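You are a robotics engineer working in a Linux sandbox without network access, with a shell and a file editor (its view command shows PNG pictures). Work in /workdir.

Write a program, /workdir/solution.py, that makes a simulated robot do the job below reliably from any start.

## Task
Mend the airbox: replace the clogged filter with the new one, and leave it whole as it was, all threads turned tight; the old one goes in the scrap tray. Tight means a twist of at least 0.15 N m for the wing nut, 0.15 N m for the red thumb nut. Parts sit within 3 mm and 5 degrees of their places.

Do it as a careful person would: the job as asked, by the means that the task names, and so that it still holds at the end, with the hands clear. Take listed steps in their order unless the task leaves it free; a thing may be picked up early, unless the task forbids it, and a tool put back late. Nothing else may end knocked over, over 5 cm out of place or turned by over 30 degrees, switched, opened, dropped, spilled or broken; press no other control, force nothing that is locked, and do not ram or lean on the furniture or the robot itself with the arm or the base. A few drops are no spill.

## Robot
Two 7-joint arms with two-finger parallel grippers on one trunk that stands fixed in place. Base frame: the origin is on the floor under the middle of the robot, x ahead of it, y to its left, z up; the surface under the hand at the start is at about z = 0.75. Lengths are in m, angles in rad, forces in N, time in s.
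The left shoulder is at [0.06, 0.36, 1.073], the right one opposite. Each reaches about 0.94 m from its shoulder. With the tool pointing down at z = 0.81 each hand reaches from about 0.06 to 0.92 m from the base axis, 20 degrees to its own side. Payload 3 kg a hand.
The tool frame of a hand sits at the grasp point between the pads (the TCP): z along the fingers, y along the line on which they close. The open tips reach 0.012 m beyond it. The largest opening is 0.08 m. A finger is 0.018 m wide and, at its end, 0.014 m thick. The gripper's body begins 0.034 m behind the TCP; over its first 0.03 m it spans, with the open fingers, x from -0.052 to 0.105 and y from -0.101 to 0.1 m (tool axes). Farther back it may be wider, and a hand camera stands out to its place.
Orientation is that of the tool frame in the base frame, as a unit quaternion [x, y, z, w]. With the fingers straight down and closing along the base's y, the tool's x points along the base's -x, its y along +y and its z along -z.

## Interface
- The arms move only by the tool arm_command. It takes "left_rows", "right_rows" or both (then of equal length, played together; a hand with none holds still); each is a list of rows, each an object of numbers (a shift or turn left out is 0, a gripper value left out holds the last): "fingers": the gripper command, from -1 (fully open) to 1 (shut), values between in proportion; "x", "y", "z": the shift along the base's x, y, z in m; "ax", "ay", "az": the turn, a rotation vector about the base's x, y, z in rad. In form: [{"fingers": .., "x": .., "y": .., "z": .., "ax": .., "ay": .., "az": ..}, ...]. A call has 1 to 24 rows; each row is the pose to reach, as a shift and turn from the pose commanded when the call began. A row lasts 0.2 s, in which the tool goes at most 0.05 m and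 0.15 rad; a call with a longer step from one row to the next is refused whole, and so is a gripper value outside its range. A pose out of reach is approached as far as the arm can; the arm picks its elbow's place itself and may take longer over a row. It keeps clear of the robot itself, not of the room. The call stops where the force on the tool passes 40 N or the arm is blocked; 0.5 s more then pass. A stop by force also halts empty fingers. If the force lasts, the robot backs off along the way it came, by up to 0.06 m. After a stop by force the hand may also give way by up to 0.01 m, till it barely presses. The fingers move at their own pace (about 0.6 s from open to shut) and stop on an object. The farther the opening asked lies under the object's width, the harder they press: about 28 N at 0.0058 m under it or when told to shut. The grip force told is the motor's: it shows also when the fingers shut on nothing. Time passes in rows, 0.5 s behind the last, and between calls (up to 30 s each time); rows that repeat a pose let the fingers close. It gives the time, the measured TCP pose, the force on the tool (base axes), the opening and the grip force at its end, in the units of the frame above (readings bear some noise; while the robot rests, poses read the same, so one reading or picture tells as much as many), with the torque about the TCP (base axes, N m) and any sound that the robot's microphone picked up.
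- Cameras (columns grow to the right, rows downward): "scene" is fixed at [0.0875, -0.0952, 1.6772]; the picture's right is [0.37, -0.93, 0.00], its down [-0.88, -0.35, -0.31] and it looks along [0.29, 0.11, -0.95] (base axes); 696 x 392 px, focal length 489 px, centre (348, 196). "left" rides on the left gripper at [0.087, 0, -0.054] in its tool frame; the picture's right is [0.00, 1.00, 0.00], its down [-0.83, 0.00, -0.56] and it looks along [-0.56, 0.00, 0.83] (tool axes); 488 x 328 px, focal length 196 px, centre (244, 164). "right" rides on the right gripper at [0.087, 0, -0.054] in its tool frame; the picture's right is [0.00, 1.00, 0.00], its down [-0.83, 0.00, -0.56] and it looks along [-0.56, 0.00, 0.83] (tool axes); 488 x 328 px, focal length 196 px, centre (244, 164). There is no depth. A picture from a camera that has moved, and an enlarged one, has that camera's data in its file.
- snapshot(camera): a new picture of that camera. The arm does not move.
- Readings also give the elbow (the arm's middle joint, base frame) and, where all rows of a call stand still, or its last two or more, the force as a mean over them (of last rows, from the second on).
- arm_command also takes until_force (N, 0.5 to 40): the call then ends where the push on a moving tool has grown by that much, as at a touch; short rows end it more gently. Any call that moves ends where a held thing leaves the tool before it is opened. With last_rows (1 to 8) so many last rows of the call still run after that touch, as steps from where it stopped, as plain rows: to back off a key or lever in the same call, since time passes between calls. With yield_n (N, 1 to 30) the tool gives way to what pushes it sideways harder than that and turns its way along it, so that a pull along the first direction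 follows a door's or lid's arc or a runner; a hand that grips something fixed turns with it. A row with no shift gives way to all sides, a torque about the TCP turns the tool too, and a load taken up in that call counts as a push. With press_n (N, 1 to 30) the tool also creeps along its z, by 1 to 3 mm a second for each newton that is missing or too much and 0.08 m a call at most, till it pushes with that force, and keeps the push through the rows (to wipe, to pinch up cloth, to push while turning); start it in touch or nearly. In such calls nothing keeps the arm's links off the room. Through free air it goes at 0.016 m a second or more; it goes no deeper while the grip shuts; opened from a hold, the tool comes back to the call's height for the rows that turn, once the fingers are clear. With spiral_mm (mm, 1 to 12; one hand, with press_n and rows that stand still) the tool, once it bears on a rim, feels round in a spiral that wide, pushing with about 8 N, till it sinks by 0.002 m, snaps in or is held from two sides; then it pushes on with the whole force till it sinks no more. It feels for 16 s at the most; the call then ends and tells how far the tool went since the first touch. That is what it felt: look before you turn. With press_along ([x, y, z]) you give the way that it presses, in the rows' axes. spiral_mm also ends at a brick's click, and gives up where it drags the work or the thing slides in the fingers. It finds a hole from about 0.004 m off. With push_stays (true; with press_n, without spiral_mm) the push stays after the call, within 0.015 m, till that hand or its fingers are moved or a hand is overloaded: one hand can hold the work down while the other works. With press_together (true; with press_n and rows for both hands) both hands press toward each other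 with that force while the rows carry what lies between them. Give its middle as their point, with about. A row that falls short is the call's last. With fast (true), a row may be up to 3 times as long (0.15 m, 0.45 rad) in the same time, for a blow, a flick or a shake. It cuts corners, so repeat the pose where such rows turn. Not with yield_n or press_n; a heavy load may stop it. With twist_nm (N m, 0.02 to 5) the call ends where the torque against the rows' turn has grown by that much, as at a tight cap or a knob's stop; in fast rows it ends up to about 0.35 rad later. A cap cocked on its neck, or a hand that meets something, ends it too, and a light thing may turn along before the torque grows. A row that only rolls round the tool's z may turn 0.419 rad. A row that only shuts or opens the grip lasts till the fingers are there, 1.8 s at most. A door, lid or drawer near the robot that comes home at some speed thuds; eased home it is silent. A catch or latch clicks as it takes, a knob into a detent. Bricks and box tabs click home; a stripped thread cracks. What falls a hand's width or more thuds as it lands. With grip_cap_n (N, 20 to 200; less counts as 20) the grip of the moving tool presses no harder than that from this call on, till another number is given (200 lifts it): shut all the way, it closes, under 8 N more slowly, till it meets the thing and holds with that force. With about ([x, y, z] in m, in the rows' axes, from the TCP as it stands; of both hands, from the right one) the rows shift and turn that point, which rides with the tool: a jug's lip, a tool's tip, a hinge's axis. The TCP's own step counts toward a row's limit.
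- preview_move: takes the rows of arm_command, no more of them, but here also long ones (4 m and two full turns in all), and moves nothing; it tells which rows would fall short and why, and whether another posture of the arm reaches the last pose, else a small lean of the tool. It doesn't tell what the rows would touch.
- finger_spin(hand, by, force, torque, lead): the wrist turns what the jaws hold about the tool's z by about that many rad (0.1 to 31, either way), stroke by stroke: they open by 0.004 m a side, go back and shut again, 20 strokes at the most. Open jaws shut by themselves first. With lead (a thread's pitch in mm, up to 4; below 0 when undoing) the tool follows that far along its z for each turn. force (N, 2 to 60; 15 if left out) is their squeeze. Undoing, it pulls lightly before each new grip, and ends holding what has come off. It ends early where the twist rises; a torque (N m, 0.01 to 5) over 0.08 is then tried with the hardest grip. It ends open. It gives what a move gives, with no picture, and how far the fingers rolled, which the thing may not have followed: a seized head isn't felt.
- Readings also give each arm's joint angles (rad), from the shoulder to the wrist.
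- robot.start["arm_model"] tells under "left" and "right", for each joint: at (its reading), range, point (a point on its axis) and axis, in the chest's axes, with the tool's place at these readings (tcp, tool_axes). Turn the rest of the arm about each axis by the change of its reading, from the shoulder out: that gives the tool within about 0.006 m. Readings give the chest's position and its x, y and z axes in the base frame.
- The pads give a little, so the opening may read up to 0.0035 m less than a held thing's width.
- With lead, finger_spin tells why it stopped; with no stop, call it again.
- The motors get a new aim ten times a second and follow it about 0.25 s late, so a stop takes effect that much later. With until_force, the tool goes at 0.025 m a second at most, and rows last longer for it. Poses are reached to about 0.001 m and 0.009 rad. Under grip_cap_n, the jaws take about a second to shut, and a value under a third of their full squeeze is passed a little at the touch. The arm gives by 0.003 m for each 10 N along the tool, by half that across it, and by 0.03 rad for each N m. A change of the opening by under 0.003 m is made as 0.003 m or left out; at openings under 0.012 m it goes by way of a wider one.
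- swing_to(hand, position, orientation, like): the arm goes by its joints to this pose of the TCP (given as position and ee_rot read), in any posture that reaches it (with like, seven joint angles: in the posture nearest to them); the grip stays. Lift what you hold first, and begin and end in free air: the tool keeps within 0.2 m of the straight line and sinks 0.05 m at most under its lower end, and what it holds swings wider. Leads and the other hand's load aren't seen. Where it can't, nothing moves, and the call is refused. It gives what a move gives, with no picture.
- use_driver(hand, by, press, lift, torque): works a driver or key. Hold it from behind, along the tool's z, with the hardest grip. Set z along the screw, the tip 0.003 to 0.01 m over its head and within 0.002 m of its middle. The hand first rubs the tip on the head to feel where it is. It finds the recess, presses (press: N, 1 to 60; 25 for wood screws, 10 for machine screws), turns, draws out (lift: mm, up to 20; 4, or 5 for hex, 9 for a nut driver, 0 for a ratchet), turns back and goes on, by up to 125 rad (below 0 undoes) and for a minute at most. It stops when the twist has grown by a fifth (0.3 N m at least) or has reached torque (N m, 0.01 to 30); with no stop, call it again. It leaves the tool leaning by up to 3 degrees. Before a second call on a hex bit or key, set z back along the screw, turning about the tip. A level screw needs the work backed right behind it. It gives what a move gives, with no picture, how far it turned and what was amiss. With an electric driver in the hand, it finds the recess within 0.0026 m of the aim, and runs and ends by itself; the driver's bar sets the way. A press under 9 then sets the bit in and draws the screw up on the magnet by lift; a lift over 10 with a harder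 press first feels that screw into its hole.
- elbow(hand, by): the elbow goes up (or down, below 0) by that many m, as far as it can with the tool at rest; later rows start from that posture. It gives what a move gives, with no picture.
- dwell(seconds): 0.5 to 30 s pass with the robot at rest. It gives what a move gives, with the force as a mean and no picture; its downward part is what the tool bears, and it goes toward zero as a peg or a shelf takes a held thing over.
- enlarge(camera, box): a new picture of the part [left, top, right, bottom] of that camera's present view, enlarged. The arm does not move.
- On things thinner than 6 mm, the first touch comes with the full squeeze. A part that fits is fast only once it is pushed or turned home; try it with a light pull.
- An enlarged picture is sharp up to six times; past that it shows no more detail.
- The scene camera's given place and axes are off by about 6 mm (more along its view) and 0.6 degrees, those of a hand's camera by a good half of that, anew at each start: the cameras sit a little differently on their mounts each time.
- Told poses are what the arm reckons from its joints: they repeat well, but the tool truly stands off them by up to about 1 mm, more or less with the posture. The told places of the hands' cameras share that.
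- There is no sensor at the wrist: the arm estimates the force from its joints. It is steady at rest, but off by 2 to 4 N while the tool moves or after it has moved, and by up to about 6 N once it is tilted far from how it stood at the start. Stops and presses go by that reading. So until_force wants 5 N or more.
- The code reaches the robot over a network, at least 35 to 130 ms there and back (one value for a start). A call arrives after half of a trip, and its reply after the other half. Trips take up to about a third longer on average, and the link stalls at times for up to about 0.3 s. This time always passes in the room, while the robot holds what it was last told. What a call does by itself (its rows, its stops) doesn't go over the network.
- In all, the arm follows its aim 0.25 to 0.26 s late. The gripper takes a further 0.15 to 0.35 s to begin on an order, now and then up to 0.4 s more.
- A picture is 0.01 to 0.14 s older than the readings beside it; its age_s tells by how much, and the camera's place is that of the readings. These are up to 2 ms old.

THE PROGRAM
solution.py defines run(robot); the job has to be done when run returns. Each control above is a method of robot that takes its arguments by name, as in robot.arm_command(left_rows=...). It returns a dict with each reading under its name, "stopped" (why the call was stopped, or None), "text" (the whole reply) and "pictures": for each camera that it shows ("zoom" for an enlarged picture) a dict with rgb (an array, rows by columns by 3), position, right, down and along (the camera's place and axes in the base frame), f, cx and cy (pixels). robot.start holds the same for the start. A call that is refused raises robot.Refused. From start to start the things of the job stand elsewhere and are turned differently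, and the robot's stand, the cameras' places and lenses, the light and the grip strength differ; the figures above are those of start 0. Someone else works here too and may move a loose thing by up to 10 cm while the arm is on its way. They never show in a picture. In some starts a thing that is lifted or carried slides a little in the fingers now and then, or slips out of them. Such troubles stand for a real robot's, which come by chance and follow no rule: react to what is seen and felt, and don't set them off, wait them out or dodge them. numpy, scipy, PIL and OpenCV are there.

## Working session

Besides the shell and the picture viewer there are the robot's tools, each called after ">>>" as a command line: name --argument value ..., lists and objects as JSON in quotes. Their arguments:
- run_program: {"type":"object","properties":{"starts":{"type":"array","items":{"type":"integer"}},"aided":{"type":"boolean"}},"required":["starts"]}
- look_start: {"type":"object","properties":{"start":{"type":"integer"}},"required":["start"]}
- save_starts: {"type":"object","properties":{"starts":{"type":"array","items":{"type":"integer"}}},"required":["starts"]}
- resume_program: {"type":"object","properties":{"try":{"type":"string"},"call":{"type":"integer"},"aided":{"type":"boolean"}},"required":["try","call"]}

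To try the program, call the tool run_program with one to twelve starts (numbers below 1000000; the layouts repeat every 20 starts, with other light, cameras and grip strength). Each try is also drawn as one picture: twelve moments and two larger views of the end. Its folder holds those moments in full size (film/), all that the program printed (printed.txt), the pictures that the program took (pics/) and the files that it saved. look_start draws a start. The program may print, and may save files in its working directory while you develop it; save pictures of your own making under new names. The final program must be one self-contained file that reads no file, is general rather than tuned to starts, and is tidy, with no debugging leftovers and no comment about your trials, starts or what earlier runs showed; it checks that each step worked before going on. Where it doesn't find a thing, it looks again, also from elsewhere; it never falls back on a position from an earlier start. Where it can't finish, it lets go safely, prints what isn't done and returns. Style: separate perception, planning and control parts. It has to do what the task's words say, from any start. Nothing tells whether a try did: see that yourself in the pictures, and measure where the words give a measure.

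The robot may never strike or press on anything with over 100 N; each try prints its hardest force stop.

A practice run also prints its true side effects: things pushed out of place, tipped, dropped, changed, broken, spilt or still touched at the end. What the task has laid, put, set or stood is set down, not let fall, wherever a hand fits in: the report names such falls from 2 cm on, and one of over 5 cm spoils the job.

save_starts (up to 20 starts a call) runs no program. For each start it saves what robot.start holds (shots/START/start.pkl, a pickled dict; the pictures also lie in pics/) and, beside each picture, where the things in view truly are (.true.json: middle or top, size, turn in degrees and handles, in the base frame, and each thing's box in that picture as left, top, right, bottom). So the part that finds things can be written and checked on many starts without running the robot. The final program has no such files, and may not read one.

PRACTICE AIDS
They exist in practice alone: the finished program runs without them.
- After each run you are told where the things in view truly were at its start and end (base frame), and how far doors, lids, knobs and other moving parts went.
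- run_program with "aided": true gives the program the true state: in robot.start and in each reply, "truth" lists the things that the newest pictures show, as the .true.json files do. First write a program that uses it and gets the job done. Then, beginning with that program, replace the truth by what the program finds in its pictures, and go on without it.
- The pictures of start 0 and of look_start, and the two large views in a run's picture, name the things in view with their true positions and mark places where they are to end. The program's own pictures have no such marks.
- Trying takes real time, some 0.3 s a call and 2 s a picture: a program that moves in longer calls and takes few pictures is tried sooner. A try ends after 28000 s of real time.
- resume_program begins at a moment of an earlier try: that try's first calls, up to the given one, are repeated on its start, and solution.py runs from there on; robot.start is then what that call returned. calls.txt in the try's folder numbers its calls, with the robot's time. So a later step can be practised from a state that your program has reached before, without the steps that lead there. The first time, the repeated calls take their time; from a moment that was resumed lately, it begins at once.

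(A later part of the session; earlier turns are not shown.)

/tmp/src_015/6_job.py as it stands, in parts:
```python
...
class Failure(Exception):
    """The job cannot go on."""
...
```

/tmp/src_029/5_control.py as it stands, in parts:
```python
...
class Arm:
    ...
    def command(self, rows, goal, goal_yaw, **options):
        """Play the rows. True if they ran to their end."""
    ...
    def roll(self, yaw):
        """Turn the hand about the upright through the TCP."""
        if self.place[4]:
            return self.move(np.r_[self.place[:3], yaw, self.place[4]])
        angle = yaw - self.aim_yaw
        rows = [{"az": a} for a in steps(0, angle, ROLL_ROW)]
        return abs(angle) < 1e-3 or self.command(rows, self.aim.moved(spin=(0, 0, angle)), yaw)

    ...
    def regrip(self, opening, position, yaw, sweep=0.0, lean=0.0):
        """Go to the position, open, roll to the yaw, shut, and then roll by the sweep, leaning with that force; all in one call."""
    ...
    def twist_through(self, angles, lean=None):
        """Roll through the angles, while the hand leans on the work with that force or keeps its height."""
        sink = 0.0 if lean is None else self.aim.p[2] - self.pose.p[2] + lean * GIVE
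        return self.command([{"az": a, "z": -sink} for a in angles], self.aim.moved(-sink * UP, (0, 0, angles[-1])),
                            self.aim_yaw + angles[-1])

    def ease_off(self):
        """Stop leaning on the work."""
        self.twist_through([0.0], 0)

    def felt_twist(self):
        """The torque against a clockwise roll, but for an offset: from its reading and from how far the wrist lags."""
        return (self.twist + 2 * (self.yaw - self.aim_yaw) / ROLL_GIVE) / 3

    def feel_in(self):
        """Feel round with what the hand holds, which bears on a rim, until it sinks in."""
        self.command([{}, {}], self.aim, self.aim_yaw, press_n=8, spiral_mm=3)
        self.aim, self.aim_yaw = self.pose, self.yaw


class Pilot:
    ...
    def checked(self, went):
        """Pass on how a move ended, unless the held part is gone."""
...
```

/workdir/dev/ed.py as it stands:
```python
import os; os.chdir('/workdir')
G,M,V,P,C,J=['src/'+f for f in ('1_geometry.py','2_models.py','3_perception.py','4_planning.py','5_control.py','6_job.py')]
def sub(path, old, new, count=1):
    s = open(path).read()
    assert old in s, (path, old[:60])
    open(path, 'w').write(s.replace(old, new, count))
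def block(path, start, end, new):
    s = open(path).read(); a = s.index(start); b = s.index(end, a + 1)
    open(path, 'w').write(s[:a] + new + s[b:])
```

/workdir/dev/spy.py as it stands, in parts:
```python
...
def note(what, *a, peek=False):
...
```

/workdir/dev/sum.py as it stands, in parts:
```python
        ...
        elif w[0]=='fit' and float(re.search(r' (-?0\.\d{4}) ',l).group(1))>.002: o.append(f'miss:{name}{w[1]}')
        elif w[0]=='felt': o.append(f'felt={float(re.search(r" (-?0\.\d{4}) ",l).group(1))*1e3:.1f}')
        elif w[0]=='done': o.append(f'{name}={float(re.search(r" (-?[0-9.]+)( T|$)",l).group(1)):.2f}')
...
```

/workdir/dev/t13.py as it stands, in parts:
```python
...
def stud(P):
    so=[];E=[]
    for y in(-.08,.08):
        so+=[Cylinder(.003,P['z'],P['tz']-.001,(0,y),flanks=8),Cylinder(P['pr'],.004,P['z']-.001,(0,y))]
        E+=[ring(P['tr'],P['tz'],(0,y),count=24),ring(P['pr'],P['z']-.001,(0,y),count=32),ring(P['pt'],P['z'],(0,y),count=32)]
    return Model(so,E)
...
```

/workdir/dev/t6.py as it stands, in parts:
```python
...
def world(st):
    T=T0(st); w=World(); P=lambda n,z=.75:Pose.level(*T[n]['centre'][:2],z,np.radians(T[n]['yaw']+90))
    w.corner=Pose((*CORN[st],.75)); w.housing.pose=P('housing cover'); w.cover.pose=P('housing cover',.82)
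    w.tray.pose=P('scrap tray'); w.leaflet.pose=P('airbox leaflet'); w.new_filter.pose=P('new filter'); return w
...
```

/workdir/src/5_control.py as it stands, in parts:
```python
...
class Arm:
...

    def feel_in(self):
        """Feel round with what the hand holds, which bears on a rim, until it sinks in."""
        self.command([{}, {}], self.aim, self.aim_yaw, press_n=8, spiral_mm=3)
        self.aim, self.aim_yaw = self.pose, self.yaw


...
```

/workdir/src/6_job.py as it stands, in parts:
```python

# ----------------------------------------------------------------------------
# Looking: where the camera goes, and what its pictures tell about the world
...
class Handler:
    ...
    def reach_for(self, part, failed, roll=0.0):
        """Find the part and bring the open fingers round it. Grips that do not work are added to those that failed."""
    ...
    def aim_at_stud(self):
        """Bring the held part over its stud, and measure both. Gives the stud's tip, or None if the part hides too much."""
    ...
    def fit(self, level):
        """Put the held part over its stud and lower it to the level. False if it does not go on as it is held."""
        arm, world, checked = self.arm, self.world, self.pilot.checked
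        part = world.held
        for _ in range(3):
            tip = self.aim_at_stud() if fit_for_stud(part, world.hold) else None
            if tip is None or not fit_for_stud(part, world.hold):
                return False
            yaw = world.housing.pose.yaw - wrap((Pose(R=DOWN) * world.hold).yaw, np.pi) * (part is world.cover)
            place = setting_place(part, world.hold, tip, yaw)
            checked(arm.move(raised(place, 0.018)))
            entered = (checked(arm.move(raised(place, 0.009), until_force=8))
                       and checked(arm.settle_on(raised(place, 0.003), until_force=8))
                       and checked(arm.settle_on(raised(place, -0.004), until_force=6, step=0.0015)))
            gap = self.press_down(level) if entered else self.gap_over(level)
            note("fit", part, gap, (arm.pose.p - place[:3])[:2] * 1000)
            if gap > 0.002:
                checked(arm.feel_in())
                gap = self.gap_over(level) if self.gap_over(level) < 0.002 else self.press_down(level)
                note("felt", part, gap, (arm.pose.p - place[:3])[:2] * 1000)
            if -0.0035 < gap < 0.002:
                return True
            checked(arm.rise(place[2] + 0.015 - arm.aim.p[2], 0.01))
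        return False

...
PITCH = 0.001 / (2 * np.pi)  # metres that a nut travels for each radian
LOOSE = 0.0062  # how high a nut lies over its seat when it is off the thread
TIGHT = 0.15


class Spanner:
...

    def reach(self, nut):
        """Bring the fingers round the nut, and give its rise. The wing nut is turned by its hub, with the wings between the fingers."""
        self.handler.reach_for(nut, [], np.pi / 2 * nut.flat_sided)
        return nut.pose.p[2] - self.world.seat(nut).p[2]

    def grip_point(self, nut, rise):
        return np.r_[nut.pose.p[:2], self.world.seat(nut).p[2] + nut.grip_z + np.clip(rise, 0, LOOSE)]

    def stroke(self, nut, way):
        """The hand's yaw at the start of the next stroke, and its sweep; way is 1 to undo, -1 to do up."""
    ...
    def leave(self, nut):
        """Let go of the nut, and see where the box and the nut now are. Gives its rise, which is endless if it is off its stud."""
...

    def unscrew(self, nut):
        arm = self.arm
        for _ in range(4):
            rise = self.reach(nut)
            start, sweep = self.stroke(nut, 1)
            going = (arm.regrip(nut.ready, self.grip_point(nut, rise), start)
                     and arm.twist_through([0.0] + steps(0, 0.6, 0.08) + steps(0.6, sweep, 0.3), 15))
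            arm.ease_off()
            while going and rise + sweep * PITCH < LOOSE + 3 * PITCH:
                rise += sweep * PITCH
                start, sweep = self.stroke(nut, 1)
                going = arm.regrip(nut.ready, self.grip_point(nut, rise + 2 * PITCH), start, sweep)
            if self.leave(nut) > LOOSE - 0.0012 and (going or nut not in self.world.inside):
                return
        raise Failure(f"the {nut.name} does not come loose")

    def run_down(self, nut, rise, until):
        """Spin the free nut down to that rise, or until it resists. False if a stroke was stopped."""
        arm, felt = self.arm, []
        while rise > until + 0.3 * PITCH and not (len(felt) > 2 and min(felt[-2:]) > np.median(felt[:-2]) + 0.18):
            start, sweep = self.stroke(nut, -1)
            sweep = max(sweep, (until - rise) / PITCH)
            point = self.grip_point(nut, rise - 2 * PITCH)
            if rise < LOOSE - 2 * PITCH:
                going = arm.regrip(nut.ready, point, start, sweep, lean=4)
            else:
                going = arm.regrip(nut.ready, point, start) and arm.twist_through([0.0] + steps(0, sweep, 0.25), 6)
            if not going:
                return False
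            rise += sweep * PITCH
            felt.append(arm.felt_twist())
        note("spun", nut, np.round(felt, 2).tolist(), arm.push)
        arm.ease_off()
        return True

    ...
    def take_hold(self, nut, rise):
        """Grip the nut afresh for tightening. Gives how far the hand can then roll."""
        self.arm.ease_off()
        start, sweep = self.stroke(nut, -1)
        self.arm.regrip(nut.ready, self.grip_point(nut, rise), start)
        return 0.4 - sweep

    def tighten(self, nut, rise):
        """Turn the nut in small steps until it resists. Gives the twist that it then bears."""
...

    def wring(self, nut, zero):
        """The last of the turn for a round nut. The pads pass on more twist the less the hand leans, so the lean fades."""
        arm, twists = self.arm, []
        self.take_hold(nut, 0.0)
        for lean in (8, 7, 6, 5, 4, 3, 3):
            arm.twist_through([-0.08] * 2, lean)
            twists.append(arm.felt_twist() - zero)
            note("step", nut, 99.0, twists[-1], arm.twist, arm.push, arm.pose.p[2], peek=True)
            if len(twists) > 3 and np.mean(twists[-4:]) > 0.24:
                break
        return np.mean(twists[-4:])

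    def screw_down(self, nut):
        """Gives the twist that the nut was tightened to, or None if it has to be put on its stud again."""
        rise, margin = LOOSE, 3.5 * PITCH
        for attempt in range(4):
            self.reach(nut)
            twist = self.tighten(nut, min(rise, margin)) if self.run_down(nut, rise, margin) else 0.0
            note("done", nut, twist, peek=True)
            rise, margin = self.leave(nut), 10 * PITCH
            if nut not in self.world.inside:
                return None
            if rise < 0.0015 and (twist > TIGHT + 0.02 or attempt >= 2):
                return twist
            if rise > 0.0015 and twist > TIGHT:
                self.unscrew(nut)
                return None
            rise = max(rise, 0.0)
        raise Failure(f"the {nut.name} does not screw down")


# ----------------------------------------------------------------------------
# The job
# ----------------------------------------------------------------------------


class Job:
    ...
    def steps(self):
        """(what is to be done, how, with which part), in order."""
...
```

>>> resume_program --try "030_start85" --call 695 --aided true

```text
start 85: the program ran to its end; ended at 1225 s after 325 calls; force stops 0; side effects: ab knob1 is still touched; picture: runs/034_start85/film.png
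truly, at the start (base frame, m): air filter housing middle [0.486, -0.03, 0.795], turned -93.0 degrees; new filter middle [0.572, -0.237, 0.779], turned -133.0 degrees; housing cover middle [0.472, -0.029, 0.836], turned -93.0 degrees; red thumb nut middle [0.476, 0.05, 0.833], turned -93.0 degrees; red thumb nut middle [0.468, -0.109, 0.833], turned -93.0 degrees; scrap tray top [0.502, 0.164, 0.754], turned -84.0 degrees; airbox leaflet middle [0.701, 0.099, 0.883], turned -93.0 degrees; scrap tray middle [0.502, 0.164, 0.765], turned -84.0 degrees
truly, at the end (base frame, m): air filter housing middle [0.469, -0.031, 0.795], turned -104.0 degrees; new filter middle [0.456, -0.027, 0.783], turned -132.0 degrees; housing cover middle [0.456, -0.027, 0.836], turned -104.0 degrees; red thumb nut middle [0.475, 0.05, 0.833], turned -39.0 degrees; red thumb nut middle [0.436, -0.105, 0.833], turned 13.0 degrees; clogged filter middle [0.502, 0.163, 0.783], turned -90.0 degrees; scrap tray top [0.502, 0.164, 0.754], turned -84.0 degrees; scrap tray middle [0.502, 0.164, 0.765], turned -84.0 degrees; airbox leaflet middle [0.701, 0.099, 0.883], turned -93.0 degrees
(76.0, -93.0)
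flick (68.0, -96.0) -0.07645644010121119
flick (65.0, -103.0) 0.10715211239545243
1 -9 8 [-0.29 -0.21]
1 -3 2 [-0.19 -0.26]
1 3 5 [-0.26 -0.23]
1 9 8 [-0.23 -0.16]
1 15 7 [-0.17 -0.12]
1 21 7 [-0.09 -0.1 ]
1 27 8 [-0.11 -0.08]
1 33 6 [-0.12 -0.08]
1 39 7 [-0.12 -0.07]
1 45 5 [-0.11 -0.01]
-1 -3 1 [0.07 0.31]
-1 3 33 [-0.03  0.17]
-1 9 8 [-0.02  0.16]
-1 15 8 [-0.05  0.03]
-1 21 7 [-0.11  0.01]
-1 27 8 [-0.08  0.04]
-1 33 5 [-0.15 -0.01]
-1 39 7 [-0.17  0.01]
-1 45 4 [-0.16 -0.03]
(77.0, -103.0)
flick (68.0, -104.0) 0.2623766968184913
flick (65.0, -104.0) 0.10354384364571402
```

```bash
cd /workdir && cp -r src /tmp/src_030
python3 - <<'E'
import sys; sys.path.insert(0,'dev')
from ed import *
block(J,'    def reach(self, nut):','    def grip_point','''    def reach(self, nut):
        """Bring the fingers round the nut. The wing nut is turned by its hub, with the wings between the fingers."""
        self.handler.reach_for(nut, [], np.pi / 2 * nut.flat_sided)

''')
block(J,'    def unscrew(self, nut):','    def run_down','''    def pull(self):
        """The force that it takes to raise the gripped nut a little."""
        arm = self.arm
        before = arm.push
        arm.rise(0.004, 0.002)
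        force = before - arm.push
        arm.rise(-0.004, 0.002)
        return force

    def unscrew(self, nut):
        """Turn the nut through the thread's whole length, until it looks and feels loose on its stud."""
        arm = self.arm
        for attempt in range(4):
            self.reach(nut)
            rise, (start, sweep) = 0.0, self.stroke(nut, 1)
            going = (arm.regrip(nut.ready, self.grip_point(nut, rise), start)
                     and arm.twist_through([0.0] + steps(0, 0.6, 0.08) + steps(0.6, sweep, 0.3), 15))
            arm.ease_off()
            while going and (rise := rise + sweep * PITCH) < LOOSE + 6 * PITCH:
                start, sweep = self.stroke(nut, 1)
                going = arm.regrip(nut.ready, self.grip_point(nut, rise + 2 * PITCH), start, sweep)
            pull = self.pull() if going else np.inf
            note("pull", nut, pull)
            if self.leave(nut) > LOOSE - 0.002 and (pull < 4.3 + 0.7 * attempt or nut not in self.world.inside):
                return
        raise Failure(f"the {nut.name} does not come loose")

''')
block(J,'    def wring(self, nut, zero):','# ------------','''    def wring(self, nut, zero):
        """The last of the turn for a round nut. The pads pass on more twist the less the hand leans, and most in a brisk roll."""
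        arm, twists = self.arm, []
        self.take_hold(nut, 0.0)
        for lean in (8, 7, 6, 5, 4, 3, 3):
            arm.twist_through([-0.08] * 2, lean)
            twists.append(arm.felt_twist() - zero)
            note("step", nut, 99.0, twists[-1], arm.twist, arm.push, arm.pose.p[2], peek=True)
            if len(twists) > 3 and np.mean(twists[-4:]) > 0.25:
                break
        else:
            arm.twist_through([-0.25] * 2, 4)
            note("brisk", nut)
        return np.mean(twists[-4:])

    def screw_down(self, nut):
        """Gives the twist that the nut was tightened to, or None if it has to be put on its stud again."""
        rise, margin = LOOSE, 3.5 * PITCH
        for _ in range(4):
            self.reach(nut)
            twist = self.tighten(nut, min(rise, margin)) if self.run_down(nut, rise, margin) else 0.0
            note("done", nut, twist, peek=True)
            rise, margin = max(self.leave(nut), 0.0), 16 * PITCH
            if nut not in self.world.inside:
                return None
            if twist > TIGHT + 0.02:
                if rise < SEATED:
                    return twist
                self.unscrew(nut)
                return None
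        if rise > SEATED:
            raise Failure(f"the {nut.name} does not screw down")
        return twist


''')
sub(J,'TIGHT = 0.15\n','SEATED = 0.0035  # the most that a seated nut may seem to stand over its seat\nTIGHT = 0.15\n')
sub(C,'''    def feel_in(self):
        """Feel round with what the hand holds, which bears on a rim, until it sinks in."""
        self.command([{}, {}], self.aim, self.aim_yaw, press_n=8, spiral_mm=3)''','''    def feel_in(self, width):
        """Feel round with what the hand holds, which bears on a rim, in a spiral of that width, until it sinks in."""
        self.command([{}, {}], self.aim, self.aim_yaw, press_n=8, spiral_mm=1000 * width)''')
sub(J,'''        for _ in range(3):
            tip = self.aim_at_stud() if''','''        for spiral in (0.0015, 0.0025, 0.0035):
            tip = self.aim_at_stud() if''')
sub(J,'checked(arm.feel_in())','checked(arm.feel_in(spiral))')
E
sed -i "s/        elif w\[0\]=='felt'/        elif w[0]=='brisk': o.append('B')\n        elif w[0]=='pull' and not float(w[-1])<3.5: o.append(f'pull{w[1]}={w[-1][:4]}')\n        elif w[0]=='felt'/" dev/sum.py; sh dev/build.sh; grep -n "self.reach(" src/6_job.py
```

```text
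517:            self.reach(nut)
611:            self.reach(nut)
```

>>> run_program --starts '[88,89,90,91,92,93,94,95,96,97,98,99]' --aided true

```text
start 88: the program ran to its end; ended at 1160 s after 717 calls; force stops 0; side effects: none; picture: runs/035_start88/film.png
truly, at the start (base frame, m): air filter housing middle [0.501, -0.119, 0.795], turned -100.0 degrees; new filter middle [0.567, -0.348, 0.779], turned -44.0 degrees; housing cover middle [0.487, -0.116, 0.836], turned -100.0 degrees; red thumb nut middle [0.501, -0.038, 0.833], turned -100.0 degrees; red thumb nut middle [0.474, -0.195, 0.833], turned -100.0 degrees; scrap tray top [0.48, 0.136, 0.754], turned -76.0 degrees; scrap tray middle [0.48, 0.136, 0.765], turned -76.0 degrees; airbox leaflet middle [0.781, -0.191, 0.883], turned -87.0 degrees
truly, at the end (base frame, m): air filter housing middle [0.496, -0.126, 0.795], turned -107.0 degrees; new filter middle [0.483, -0.122, 0.783], turned -60.0 degrees; housing cover middle [0.483, -0.121, 0.836], turned -108.0 degrees; red thumb nut middle [0.507, -0.045, 0.833], turned 33.0 degrees; red thumb nut middle [0.459, -0.198, 0.833], turned -175.0 degrees; clogged filter middle [0.48, 0.136, 0.783], turned -90.0 degrees; scrap tray top [0.48, 0.136, 0.754], turned -76.0 degrees; scrap tray middle [0.48, 0.136, 0.765], turned -76.0 degrees; airbox leaflet middle [0.781, -0.191, 0.883], turned -87.0 degrees
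The wing nut bears 0.31 N m.
The right thumb nut bears 0.30 N m.
The left thumb nut bears 0.35 N m.
The airbox is mended.
cpu 62

start 89: the program ran to its end; ended at 1131 s after 733 calls; force stops 0; side effects: none; picture: runs/035_start89/film.png
truly, at the start (base frame, m): air filter housing middle [0.394, -0.027, 0.795], turned -104.0 degrees; new filter middle [0.366, -0.311, 0.779], turned 11.0 degrees; housing cover middle [0.38, -0.024, 0.836], turned -104.0 degrees; red thumb nut middle [0.399, 0.054, 0.833], turned -104.0 degrees; red thumb nut middle [0.361, -0.102, 0.833], turned -104.0 degrees; scrap tray top [0.364, 0.261, 0.754], turned -86.0 degrees; airbox leaflet middle [0.667, -0.066, 0.883], turned -102.0 degrees; scrap tray middle [0.364, 0.261, 0.765], turned -86.0 degrees
truly, at the end (base frame, m): air filter housing middle [0.388, -0.027, 0.795], turned -108.0 degrees; housing cover middle [0.375, -0.022, 0.836], turned -107.0 degrees; red thumb nut middle [0.399, 0.054, 0.833], turned 107.0 degrees; red thumb nut middle [0.351, -0.099, 0.833], turned 101.0 degrees; clogged filter middle [0.364, 0.26, 0.783], turned -90.0 degrees; scrap tray top [0.364, 0.261, 0.754], turned -86.0 degrees; airbox leaflet middle [0.667, -0.066, 0.883], turned -102.0 degrees; scrap tray middle [0.364, 0.261, 0.765], turned -86.0 degrees
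The wing nut bears 0.31 N m.
The right thumb nut bears 0.27 N m.
The left thumb nut bears 0.41 N m.
The airbox is mended.
cpu 71

start 90: the program ran to its end; ended at 1041 s after 631 calls; force stops 0; side effects: none; picture: runs/035_start90/film.png
truly, at the start (base frame, m): air filter housing middle [0.374, -0.01, 0.795], turned -98.0 degrees; new filter middle [0.393, -0.202, 0.779], turned 155.0 degrees; housing cover middle [0.36, -0.009, 0.836], turned -98.0 degrees; red thumb nut middle [0.371, 0.071, 0.833], turned -98.0 degrees; red thumb nut middle [0.35, -0.088, 0.833], turned -98.0 degrees; scrap tray top [0.43, 0.308, 0.754], turned -99.0 degrees; airbox leaflet middle [0.616, -0.027, 0.883], turned -91.0 degrees; scrap tray middle [0.43, 0.308, 0.765], turned -99.0 degrees
truly, at the end (base frame, m): air filter housing middle [0.377, -0.011, 0.795], turned -99.0 degrees; housing cover middle [0.363, -0.009, 0.836], turned -99.0 degrees; red thumb nut middle [0.582, 0.209, 0.759], turned 111.0 degrees; red thumb nut middle [0.35, -0.087, 0.833], turned 103.0 degrees; clogged filter middle [0.429, 0.308, 0.783], turned -90.0 degrees; scrap tray top [0.43, 0.308, 0.754], turned -99.0 degrees; airbox leaflet middle [0.616, -0.027, 0.883], turned -91.0 degrees
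The wing nut bears 0.30 N m.
The right thumb nut bears 0.30 N m.
Stopped: the left thumb nut lies where the hand cannot get at it. Not done: fit the left thumb nut.
cpu 59

start 91: the program ran to its end; ended at 1310 s after 798 calls; force stops 0; side effects: none; picture: runs/035_start91/film.png
truly, at the start (base frame, m): air filter housing middle [0.482, 0.052, 0.795], turned -90.0 degrees; new filter middle [0.55, -0.203, 0.779], turned -144.0 degrees; housing cover middle [0.468, 0.051, 0.836], turned -90.0 degrees; red thumb nut middle [0.467, 0.131, 0.833], turned -90.0 degrees; red thumb nut middle [0.468, -0.029, 0.833], turned -90.0 degrees; scrap tray top [0.447, 0.28, 0.754], turned -106.0 degrees; airbox leaflet middle [0.775, 0.01, 0.883], turned -102.0 degrees; scrap tray middle [0.447, 0.28, 0.765], turned -106.0 degrees
truly, at the end (base frame, m): air filter housing middle [0.48, 0.055, 0.795], turned -90.0 degrees; housing cover middle [0.466, 0.055, 0.836], turned -91.0 degrees; red thumb nut middle [0.466, 0.135, 0.833], turned -15.0 degrees; red thumb nut middle [0.465, -0.025, 0.833], turned 178.0 degrees; clogged filter middle [0.446, 0.279, 0.783], turned -90.0 degrees; scrap tray top [0.447, 0.28, 0.754], turned -106.0 degrees; scrap tray middle [0.447, 0.28, 0.765], turned -106.0 degrees
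The wing nut bears 0.30 N m.
The right thumb nut bears 0.24 N m.
The left thumb nut bears 0.20 N m.
The airbox is mended.
cpu 74

start 92: the program ran to its end; ended at 1097 s after 710 calls; force stops 0; side effects: none; picture: runs/035_start92/film.png
truly, at the start (base frame, m): air filter housing middle [0.5, -0.082, 0.795], turned -124.0 degrees; new filter middle [0.504, -0.382, 0.779], turned 117.0 degrees; housing cover middle [0.488, -0.074, 0.836], turned -124.0 degrees; red thumb nut middle [0.533, -0.008, 0.833], turned -124.0 degrees; red thumb nut middle [0.443, -0.14, 0.833], turned -124.0 degrees; scrap tray top [0.497, 0.166, 0.754], turned -121.0 degrees; scrap tray middle [0.497, 0.166, 0.765], turned -121.0 degrees; airbox leaflet middle [0.769, 0.023, 0.883], turned -90.0 degrees
truly, at the end (base frame, m): air filter housing middle [0.498, -0.083, 0.795], turned -124.0 degrees; housing cover middle [0.486, -0.075, 0.836], turned -124.0 degrees; red thumb nut middle [0.531, -0.009, 0.833], turned -114.0 degrees; red thumb nut middle [0.441, -0.141, 0.833], turned 97.0 degrees; clogged filter middle [0.496, 0.165, 0.783], turned -90.0 degrees; scrap tray top [0.497, 0.166, 0.754], turned -121.0 degrees; scrap tray middle [0.497, 0.166, 0.765], turned -121.0 degrees; airbox leaflet middle [0.769, 0.023, 0.883], turned -90.0 degrees
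The wing nut bears 0.30 N m.
The right thumb nut bears 0.32 N m.
The left thumb nut bears 0.31 N m.
The airbox is mended.
cpu 61

start 93: the program ran to its end; ended at 1362 s after 816 calls; force stops 0; side effects: none; picture: runs/035_start93/film.png
truly, at the start (base frame, m): air filter housing middle [0.515, -0.159, 0.795], turned -91.0 degrees; new filter middle [0.565, -0.421, 0.779], turned 129.0 degrees; housing cover middle [0.501, -0.159, 0.836], turned -91.0 degrees; red thumb nut middle [0.502, -0.079, 0.833], turned -91.0 degrees; red thumb nut middle [0.5, -0.239, 0.833], turned -91.0 degrees; scrap tray top [0.482, 0.077, 0.754], turned -84.0 degrees; scrap tray middle [0.482, 0.077, 0.765], turned -84.0 degrees
truly, at the end (base frame, m): air filter housing middle [0.516, -0.16, 0.795], turned -84.0 degrees; new filter middle [0.501, -0.161, 0.783], turned 135.0 degrees; housing cover middle [0.502, -0.161, 0.836], turned -85.0 degrees; red thumb nut middle [0.494, -0.082, 0.833], turned 36.0 degrees; red thumb nut middle [0.51, -0.241, 0.833], turned -4.0 degrees; clogged filter middle [0.479, 0.076, 0.783], turned -90.0 degrees; scrap tray top [0.482, 0.077, 0.754], turned -84.0 degrees; scrap tray middle [0.482, 0.077, 0.765], turned -84.0 degrees; airbox leaflet middle [0.797, -0.189, 0.883], turned -88.0 degrees
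The wing nut bears 0.28 N m.
The right thumb nut bears 0.28 N m.
The left thumb nut bears 0.32 N m.
The airbox is mended.
cpu 96

start 94: the program ran to its end; ended at 1402 s after 838 calls; force stops 0; side effects: none; picture: runs/035_start94/film.png
truly, at the start (base frame, m): air filter housing middle [0.45, -0.116, 0.795], turned -76.0 degrees; new filter middle [0.361, -0.352, 0.779], turned 61.0 degrees; housing cover middle [0.436, -0.12, 0.836], turned -76.0 degrees; red thumb nut middle [0.417, -0.042, 0.833], turned -76.0 degrees; red thumb nut middle [0.456, -0.197, 0.833], turned -76.0 degrees; scrap tray top [0.408, 0.143, 0.754], turned -101.0 degrees; scrap tray middle [0.408, 0.143, 0.765], turned -101.0 degrees; airbox leaflet middle [0.695, -0.077, 0.883], turned -87.0 degrees
truly, at the end (base frame, m): air filter housing middle [0.45, -0.12, 0.795], turned -78.0 degrees; housing cover middle [0.436, -0.123, 0.836], turned -78.0 degrees; red thumb nut middle [0.419, -0.045, 0.833], turned 125.0 degrees; red thumb nut middle [0.453, -0.201, 0.833], turned -132.0 degrees; clogged filter middle [0.407, 0.14, 0.783], turned -90.0 degrees; scrap tray top [0.408, 0.143, 0.754], turned -101.0 degrees; airbox leaflet middle [0.695, -0.077, 0.883], turned -87.0 degrees; scrap tray middle [0.408, 0.143, 0.765], turned -101.0 degrees
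The wing nut bears 0.28 N m.
The right thumb nut bears 0.30 N m.
The left thumb nut bears 0.34 N m.
The airbox is mended.
cpu 86

start 95: the program ran to its end; ended at 1176 s after 760 calls; force stops 0; side effects: none; picture: runs/035_start95/film.png
truly, at the start (base frame, m): air filter housing middle [0.521, -0.105, 0.795], turned -102.0 degrees; new filter middle [0.588, -0.399, 0.779], turned -149.0 degrees; housing cover middle [0.507, -0.102, 0.836], turned -102.0 degrees; red thumb nut middle [0.523, -0.024, 0.833], turned -102.0 degrees; red thumb nut middle [0.491, -0.181, 0.833], turned -102.0 degrees; scrap tray top [0.517, 0.111, 0.754], turned -109.0 degrees; scrap tray middle [0.517, 0.111, 0.765], turned -109.0 degrees; airbox leaflet middle [0.819, -0.091, 0.883], turned -105.0 degrees
truly, at the end (base frame, m): air filter housing middle [0.537, -0.115, 0.795], turned -118.0 degrees; housing cover middle [0.524, -0.109, 0.836], turned -118.0 degrees; red thumb nut middle [0.562, -0.038, 0.833], turned 120.0 degrees; red thumb nut middle [0.487, -0.179, 0.833], turned -125.0 degrees; clogged filter middle [0.516, 0.112, 0.783], turned -90.0 degrees; scrap tray top [0.517, 0.111, 0.754], turned -109.0 degrees; scrap tray middle [0.517, 0.111, 0.765], turned -109.0 degrees; airbox leaflet middle [0.819, -0.091, 0.883], turned -105.0 degrees
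The wing nut bears 0.29 N m.
The right thumb nut bears 0.24 N m.
The left thumb nut bears 0.31 N m.
The airbox is mended.
cpu 65

start 96: the program ran to its end; ended at 1088 s after 707 calls; force stops 0; side effects: none; picture: runs/035_start96/film.png
truly, at the start (base frame, m): air filter housing middle [0.49, -0.044, 0.795], turned -93.0 degrees; new filter middle [0.447, -0.278, 0.779], turned 117.0 degrees; housing cover middle [0.476, -0.043, 0.836], turned -93.0 degrees; red thumb nut middle [0.481, 0.037, 0.833], turned -93.0 degrees; red thumb nut middle [0.471, -0.123, 0.833], turned -93.0 degrees; scrap tray top [0.487, 0.181, 0.754], turned -99.0 degrees; scrap tray middle [0.487, 0.181, 0.765], turned -99.0 degrees; airbox leaflet middle [0.712, -0.054, 0.883], turned -94.0 degrees
truly, at the end (base frame, m): air filter housing middle [0.492, -0.044, 0.795], turned -93.0 degrees; housing cover middle [0.478, -0.044, 0.836], turned -93.0 degrees; red thumb nut middle [0.482, 0.037, 0.833], turned -84.0 degrees; red thumb nut middle [0.473, -0.123, 0.833], turned 99.0 degrees; clogged filter middle [0.487, 0.181, 0.783], turned -90.0 degrees; scrap tray top [0.487, 0.181, 0.754], turned -99.0 degrees; airbox leaflet middle [0.712, -0.054, 0.883], turned -94.0 degrees; scrap tray middle [0.487, 0.181, 0.765], turned -99.0 degrees
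The wing nut bears 0.30 N m.
The right thumb nut bears 0.25 N m.
The left thumb nut bears 0.30 N m.
The airbox is mended.
cpu 61

start 97: the program ran to its end; ended at 1172 s after 728 calls; force stops 0; side effects: none; picture: runs/035_start97/film.png
truly, at the start (base frame, m): air filter housing middle [0.399, 0.022, 0.795], turned -94.0 degrees; new filter middle [0.427, -0.254, 0.779], turned -159.0 degrees; housing cover middle [0.385, 0.023, 0.836], turned -94.0 degrees; red thumb nut middle [0.391, 0.103, 0.833], turned -94.0 degrees; red thumb nut middle [0.379, -0.057, 0.833], turned -94.0 degrees; scrap tray top [0.311, 0.214, 0.754], turned -89.0 degrees; airbox leaflet middle [0.661, 0.019, 0.883], turned -100.0 degrees; scrap tray middle [0.311, 0.214, 0.765], turned -89.0 degrees
truly, at the end (base frame, m): air filter housing middle [0.418, 0.011, 0.795], turned -118.0 degrees; housing cover middle [0.407, 0.017, 0.836], turned -118.0 degrees; red thumb nut middle [0.444, 0.088, 0.833], turned 113.0 degrees; red thumb nut middle [0.368, -0.052, 0.833], turned 87.0 degrees; clogged filter middle [0.311, 0.213, 0.783], turned -90.0 degrees; scrap tray top [0.311, 0.214, 0.754], turned -89.0 degrees; scrap tray middle [0.311, 0.214, 0.765], turned -89.0 degrees; airbox leaflet middle [0.661, 0.019, 0.883], turned -100.0 degrees
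The wing nut bears 0.28 N m.
The right thumb nut bears 0.21 N m.
The left thumb nut bears 0.38 N m.
The airbox is mended.
cpu 61

start 98: the program ran to its end; ended at 1123 s after 712 calls; force stops 0; side effects: none; picture: runs/035_start98/film.png
truly, at the start (base frame, m): air filter housing middle [0.462, -0.004, 0.795], turned -93.0 degrees; new filter middle [0.447, -0.265, 0.779], turned 42.0 degrees; housing cover middle [0.448, -0.004, 0.836], turned -93.0 degrees; red thumb nut middle [0.452, 0.076, 0.833], turned -93.0 degrees; red thumb nut middle [0.443, -0.083, 0.833], turned -93.0 degrees; scrap tray top [0.503, 0.276, 0.754], turned -105.0 degrees; scrap tray middle [0.503, 0.276, 0.765], turned -105.0 degrees; airbox leaflet middle [0.717, -0.009, 0.883], turned -94.0 degrees
truly, at the end (base frame, m): air filter housing middle [0.467, -0.008, 0.795], turned -96.0 degrees; housing cover middle [0.453, -0.006, 0.836], turned -96.0 degrees; red thumb nut middle [0.461, 0.073, 0.833], turned 174.0 degrees; red thumb nut middle [0.445, -0.086, 0.833], turned 109.0 degrees; clogged filter middle [0.502, 0.275, 0.783], turned -90.0 degrees; scrap tray top [0.503, 0.276, 0.754], turned -105.0 degrees; airbox leaflet middle [0.717, -0.009, 0.883], turned -94.0 degrees
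The wing nut bears 0.29 N m.
The right thumb nut bears 0.27 N m.
The left thumb nut bears 0.26 N m.
The airbox is mended.
cpu 61

start 99: the program ran to its end; ended at 1093 s after 708 calls; force stops 0; side effects: none; picture: runs/035_start99/film.png
truly, at the start (base frame, m): air filter housing middle [0.473, -0.176, 0.795], turned -88.0 degrees; new filter middle [0.404, -0.419, 0.779], turned -12.0 degrees; housing cover middle [0.459, -0.176, 0.836], turned -88.0 degrees; red thumb nut middle [0.456, -0.096, 0.833], turned -88.0 degrees; red thumb nut middle [0.462, -0.256, 0.833], turned -88.0 degrees; scrap tray top [0.506, 0.044, 0.754], turned -64.0 degrees; scrap tray middle [0.506, 0.044, 0.765], turned -64.0 degrees
truly, at the end (base frame, m): air filter housing middle [0.474, -0.174, 0.795], turned -90.0 degrees; new filter middle [0.46, -0.174, 0.783], turned -13.0 degrees; housing cover middle [0.459, -0.174, 0.836], turned -91.0 degrees; red thumb nut middle [0.46, -0.094, 0.833], turned -128.0 degrees; red thumb nut middle [0.459, -0.254, 0.833], turned 88.0 degrees; clogged filter middle [0.505, 0.042, 0.783], turned -90.0 degrees; scrap tray top [0.506, 0.044, 0.754], turned -64.0 degrees; scrap tray middle [0.506, 0.044, 0.765], turned -64.0 degrees; airbox leaflet middle [0.776, -0.109, 0.883], turned -104.0 degrees
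The wing nut bears 0.30 N m.
The right thumb nut bears 0.27 N m.
The left thumb nut bears 0.24 N m.
The airbox is mended.
cpu 64
```

```bash
cd /workdir; python3 dev/sum.py 035; python3 dev/t33.py 035; echo; python3 dev/t31.py 035; grep -h "^pull" runs/035*/log.txt | awk '{printf "%s ", $NF}'
```

```text
start88 wn=0.31 rt=0.30 lt=0.35 | step 12
start89 STALE:epc326 low:epc326=0.07 H:epc326 STALE:epc329 cl3 exc338(0.79 e1 t1/0) wn=0.31 rt=0.27 lt=0.41 | step 12
start90 pullc114=4.20 wn=0.30 miss:rtc511 felt=-0.6 rt=0.30 STALE:ltc613 low:ltc613=0.04 H:ltc613 cl1 exc629(0.80 e1 t2/0) | step 12
start91 pullc109=4.30 STALE:epc353 low:epc354=0.33 H:epc354 STALE:epc358 cl2 exc366(0.75 e0 t0/0) wn=0.30 B rt=0.24 B lt=0.20 | step 12
start92 wn=0.30 rt=0.32 lt=0.31 | step 12
start93 pullc50=4.60 pullc87=3.70 S lowhold:ltc181=0.45 lowhold:ltc181=0.48 exc193(0.77 e0 t1/0) STALE:epc363 low:epc363=0.06 H:epc363 cl3 exc377(0.83 e0 t1/0) exc443(0.78 e0 t0/0) wn=0.28 miss:rtc611 felt=-1.3 rt=0.28 lt=0.32 | step 12
start94 pullc50=4.80 S pullc244=5.40 exc460(0.78 e1 t1/0) wn=0.28 rt=0.30 lt=0.34 | step 12
start95 miss:wnc375 felt=0.8 wn=0.29 miss:cc502 felt=-4.0 STALE:hc626 B STALE:cc629 STALE:nfc629 STALE:hc629 MOVED:af629 rt=0.24 lt=0.31 | step 12
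start96 miss:wnc360 felt=-0.2 wn=0.30 rt=0.25 lt=0.30 | step 12
start97 pullc50=4.20 S wn=0.28 STALE:hc597 B STALE:cc600 STALE:nfc600 STALE:hc600 MOVED:af600 rt=0.21 lt=0.38 | step 12
start98 miss:wnc359 felt=0.5 wn=0.29 rt=0.27 lt=0.26 | step 12
start99 S wn=0.30 rt=0.27 B lt=0.24 | step 12
30 seat32 felt0.32 box  0 n4 035_start93 | 30 seat36 felt0.28 box  2 n5 035_start93 | 31 seat21 felt0.20 box  0 n7 035_start91
31 seat30 felt0.24 box  1 n7 035_start91 | 33 seat33 felt0.30 box  1 n6 035_start94 | 33 seat35 felt0.31 box  1 n6 035_start92
33 seat39 felt0.32 box  0 n5 035_start92 | 33 seat34 felt0.34 box  1 n4 035_start94 | 36 seat32 felt0.24 box  0 n7 035_start99
36 seat33 felt0.27 box  1 n5 035_start99 | 38 seat34 felt0.25 box  1 n4 035_start96 | 38 seat40 felt0.30 box  0 n7 035_start96
39 seat31 felt0.26 box  1 n7 035_start98 | 39 seat32 felt0.27 box  4 n4 035_start98 | 40 seat42 felt0.30 box  3 n4 035_start88
40 seat37 felt0.35 box  6 n4 035_start88 | 41 seat40 felt0.41 box  4 n4 035_start89 | 41 seat29 felt0.27 box  1 n6 035_start89
42 seat31 felt0.24 box 18 n7 035_start95 | 42 seat32 felt0.21 box 20 n7 035_start97 | 42 seat34 felt0.30 box  2 n7 035_start90
42 seat35 felt0.31 box  0 n4 035_start95 | 42 seat42 felt0.38 box  4 n4 035_start97 | 
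rise err thumb 73 [-0.5 -0.3 -0.1  0.1  0.6  1.3  1.5]
rise err wing 37 [-0.7 -0.5 -0.2  0.   0.2  0.7  0.8]
lift dF thumb 47 [-6.1 -5.2 -3.6 -1.5 -0.2  1.3  2.5] [-6.1 -5.1 -4.9 -4.5 -4.3]
lift dF cover 24 [-8.2 -7.8 -5.8 -2.6 -1.5 -1.  -0.8] [-8.2 -7.3 -6.7 -6.5 -5.5]
lift dF wing 26 [-3.8 -3.5 -2.8 -1.7 -0.8 -0.1  0.1] [-3.8 -3.2 -3.1 -3.1 -2.8]
lift dF plate 24 [-4.1 -4.  -3.1 -1.2 -0.2  0.2  0.2] [-4.1 -3.9 -3.8 -3.2 -3.1]
lift dF filter 24 [-5.4 -5.1 -4.  -2.1 -1.1 -0.4 -0.1] [-5.4 -4.7 -4.6 -4.2 -3.9]
03590  right nut 0.0042 [-0.29  0.46] -> right nut -0.0006 [0.41 1.06]
03593  right nut 0.0032 [ 0.43 -0.59] -> right nut -0.0013 [ 0.53 -1.59]
03595  wing 0.0068 [-0.13  0.14] -> wing 0.0008 [-0.33  0.64]
03595  cover 0.0148 [-0.68  0.05] -> cover -0.0040 [-0.18 -0.65]
03596  wing 0.0055 [0.17 0.01] -> wing -0.0002 [0.67 0.11]
03598  wing 0.0062 [0.05 0.52] -> wing 0.0005 [-0.85 -0.48]
0.0000 0.2000 -1.2000 -0.1000 0.3000 0.2000 0.4000 4.2000 0.4000 1.2000 4.3000 2.0000 1.7000 1.2000 1.9000 0.7000 4.6000 3.7000 1.8000 0.8000 4.8000 2.7000 1.9000 5.4000 2.0000 0.0000 0.0000 0.9000 2.3000 0.8000 1.4000 4.2000 1.8000 1.1000 -0.1000 1.3000 0.9000 -0.1000 0.6000 0.3000 
```

View /workdir/runs/035_start90/film.png

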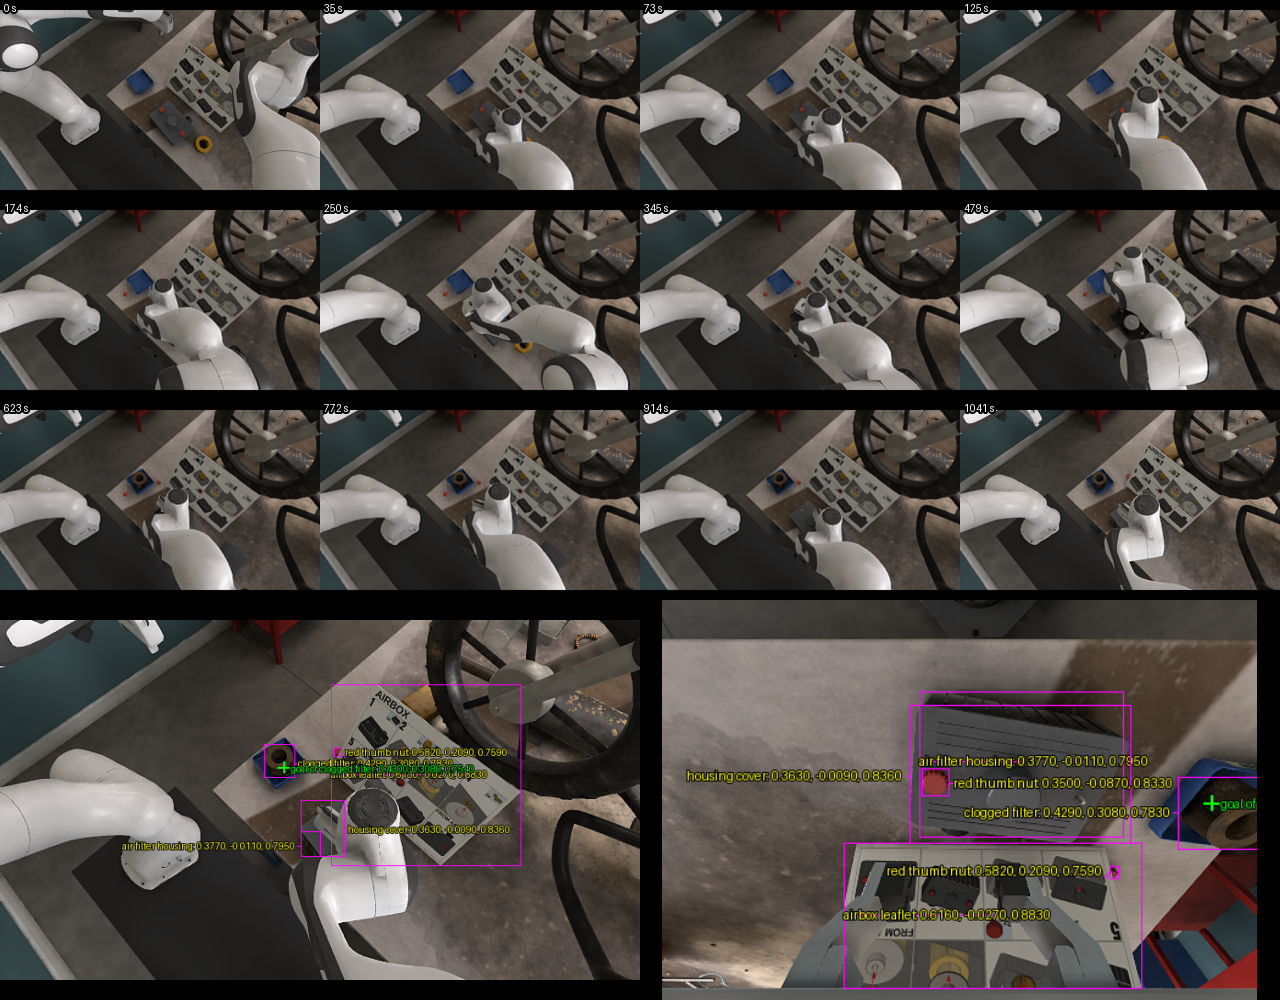

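```bash
cd /workdir && grep -v "^  c\|^step" runs/035_start90/log.txt | sed -n '/^STEP c[0-9]* 12/,$p' | cut -c1-220 | head -30; grep "^down\|^STALE\|MOVED" runs/035_start90/log.txt | cut -c1-200; grep -h "^STALE" runs/0{25,26,28,29,30,35}_*/log.txt | grep -v "cover\|housing" | cut -c1-120 | awk '!s[$3$4$5$6$7]++' | head -50
```

```text
STEP c608 12
STALE c613 left thumb nut [0.5  0.22] -> [0.582, 0.209, 0.759] 111.0 0
sight c613 left thumb nut at[0.4969, 0.2174, 0.75] yaw-29.9 err[-85.13   8.4    0.  ] tyaw201.0 tilt0 0.0455
HUNT c613 left thumb nut
clues c618 left thumb nut [[0.585, 0.21, 0.759]] T([0.582, 0.209, 0.759], 111.0, 0) H([0.377, -0.011], -99.0)
examined c629 left thumb nut at[0.5836, 0.2105, 0.7492] yaw0.9 err[ 1.44  1.21 -0.77] tyaw201.0 tilt0 0.0351 [0.583, 0.2094, 0.7608] 0.8012
TROUBLE c629 Traceback (most recent call last):
  File "solution.py", line 2140, in run
    to_do[0][1]()
    ~~~~~~~~~~~^^
  File "solution.py", line 2104, in screw_on
    self.put_on(nut)
    ~~~~~~~~~~~^^^^^
  File "solution.py", line 2100, in put_on
    self.handler.carry(part, self.handler.install)
    ~~~~~~~~~~~~~~~~~~^^^^^^^^^^^^^^^^^^^^^^^^^^^^
  File "solution.py", line 1883, in carry
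    self.pick(part)
    ~~~~~~~~~^^^^^^
  File "solution.py", line 1726, in pick
    self.reach_for(part, failed)
    ~~~~~~~~~~~~~~^^^^^^^^^^^^^^
  File "solution.py", line 1709, in reach_for
    self.hover_over(part, failed)
    ~~~~~~~~~~~~~~~^^^^^^^^^^^^^^
  File "solution.py", line 1697, in hover_over
    raise Failure(f"the {part.name} lies where the hand cannot get at it")
<run_path>.Failure: the left thumb nut lies where the hand cannot get at it

down c87 right thumb nut 0.0004 [0.31, 0.312, 0.766, -0.002, 0.0] 0.0044
down c145 left thumb nut -0.0006 [0.505, 0.222, 0.766, -0.522, -0.0] 0.0049
down c168 cover 0.0001 [0.4, -0.348, 0.771, 1.568, 0.0] 0.0029
down c235 wing nut 0.0007 [0.49, 0.133, 0.765, 0.006, -0.0] 0.0060
down c258 end plate -0.0009 [0.296, 0.206, 0.767, 1.043, 0.0] 0.0056
down c282 clogged filter -0.0001 [0.429, 0.308, 0.813, 0.004, -0.0] 0.0060
STALE c613 left thumb nut [0.5  0.22] -> [0.582, 0.209, 0.759] 111.0 0
STALE c174 right thumb nut [ 0.5  -0.31] -> [0.527, -0.322, 0.761] -103.0 83
STALE c757 right thumb nut [ 0.35 -0.14] -> [0.263, -0.039, 0.833] 154.0 0
STALE c757 new filter [ 0.39 -0.07] -> [0.34, -0.015, 0.783] -113.0 0
STALE c757 scrap tray [0.41 0.19] -> [0.566, 0.248, 0.765] -66.0 0
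STALE c784 clogged filter [0.41 0.19] -> [0.555, 0.239, 0.783] -73.0 0
STALE c392 wing nut [ 0.44 -0.11] -> [0.45, -0.084, 0.823] -2.0 0
STALE c353 new filter [0.47 0.02] -> [0.481, 0.039, 0.788] -150.0 6
STALE c685 right thumb nut [ 0.36 -0.14] -> [0.332, -0.134, 0.833] -148.0 0
STALE c250 right thumb nut [0.5  0.12] -> [0.474, 0.129, 0.761] 173.0 62
STALE c596 right thumb nut [ 0.51 -0.26] -> [0.505, -0.203, 0.759] -89.0 0
STALE c317 end plate [ 0.57 -0.27] -> [0.552, -0.286, 0.757] 30.0 0
STALE c787 right thumb nut [ 0.48 -0.18] -> [0.382, -0.133, 0.833] -115.0 0
STALE c787 new filter [ 0.47 -0.1 ] -> [0.393, -0.054, 0.783] -95.0 0
STALE c812 clogged filter [0.42 0.15] -> [0.451, 0.231, 0.783] -107.0 0
STALE c812 scrap tray [0.42 0.14] -> [0.453, 0.232, 0.765] -81.0 0
STALE c644 new filter [ 0.44 -0.01] -> [0.406, 0.053, 0.948] 167.0 11
STALE c326 end plate [ 0.45 -0.22] -> [0.367, -0.212, 0.757] -2.0 0
STALE c613 left thumb nut [0.5  0.22] -> [0.582, 0.209, 0.759] 111.0 0
STALE c353 end plate [ 0.42 -0.37] -> [0.429, -0.427, 0.757] -90.0 0
STALE c363 end plate [0.62 0.05] -> [0.61, -0.036, 0.757] -89.0 0
STALE c629 new filter [ 0.5 -0.1] -> [0.525, -0.108, 0.783] -165.0 0
STALE c600 new filter [0.39 0.02] -> [0.413, 0.016, 0.783] 169.0 0
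```

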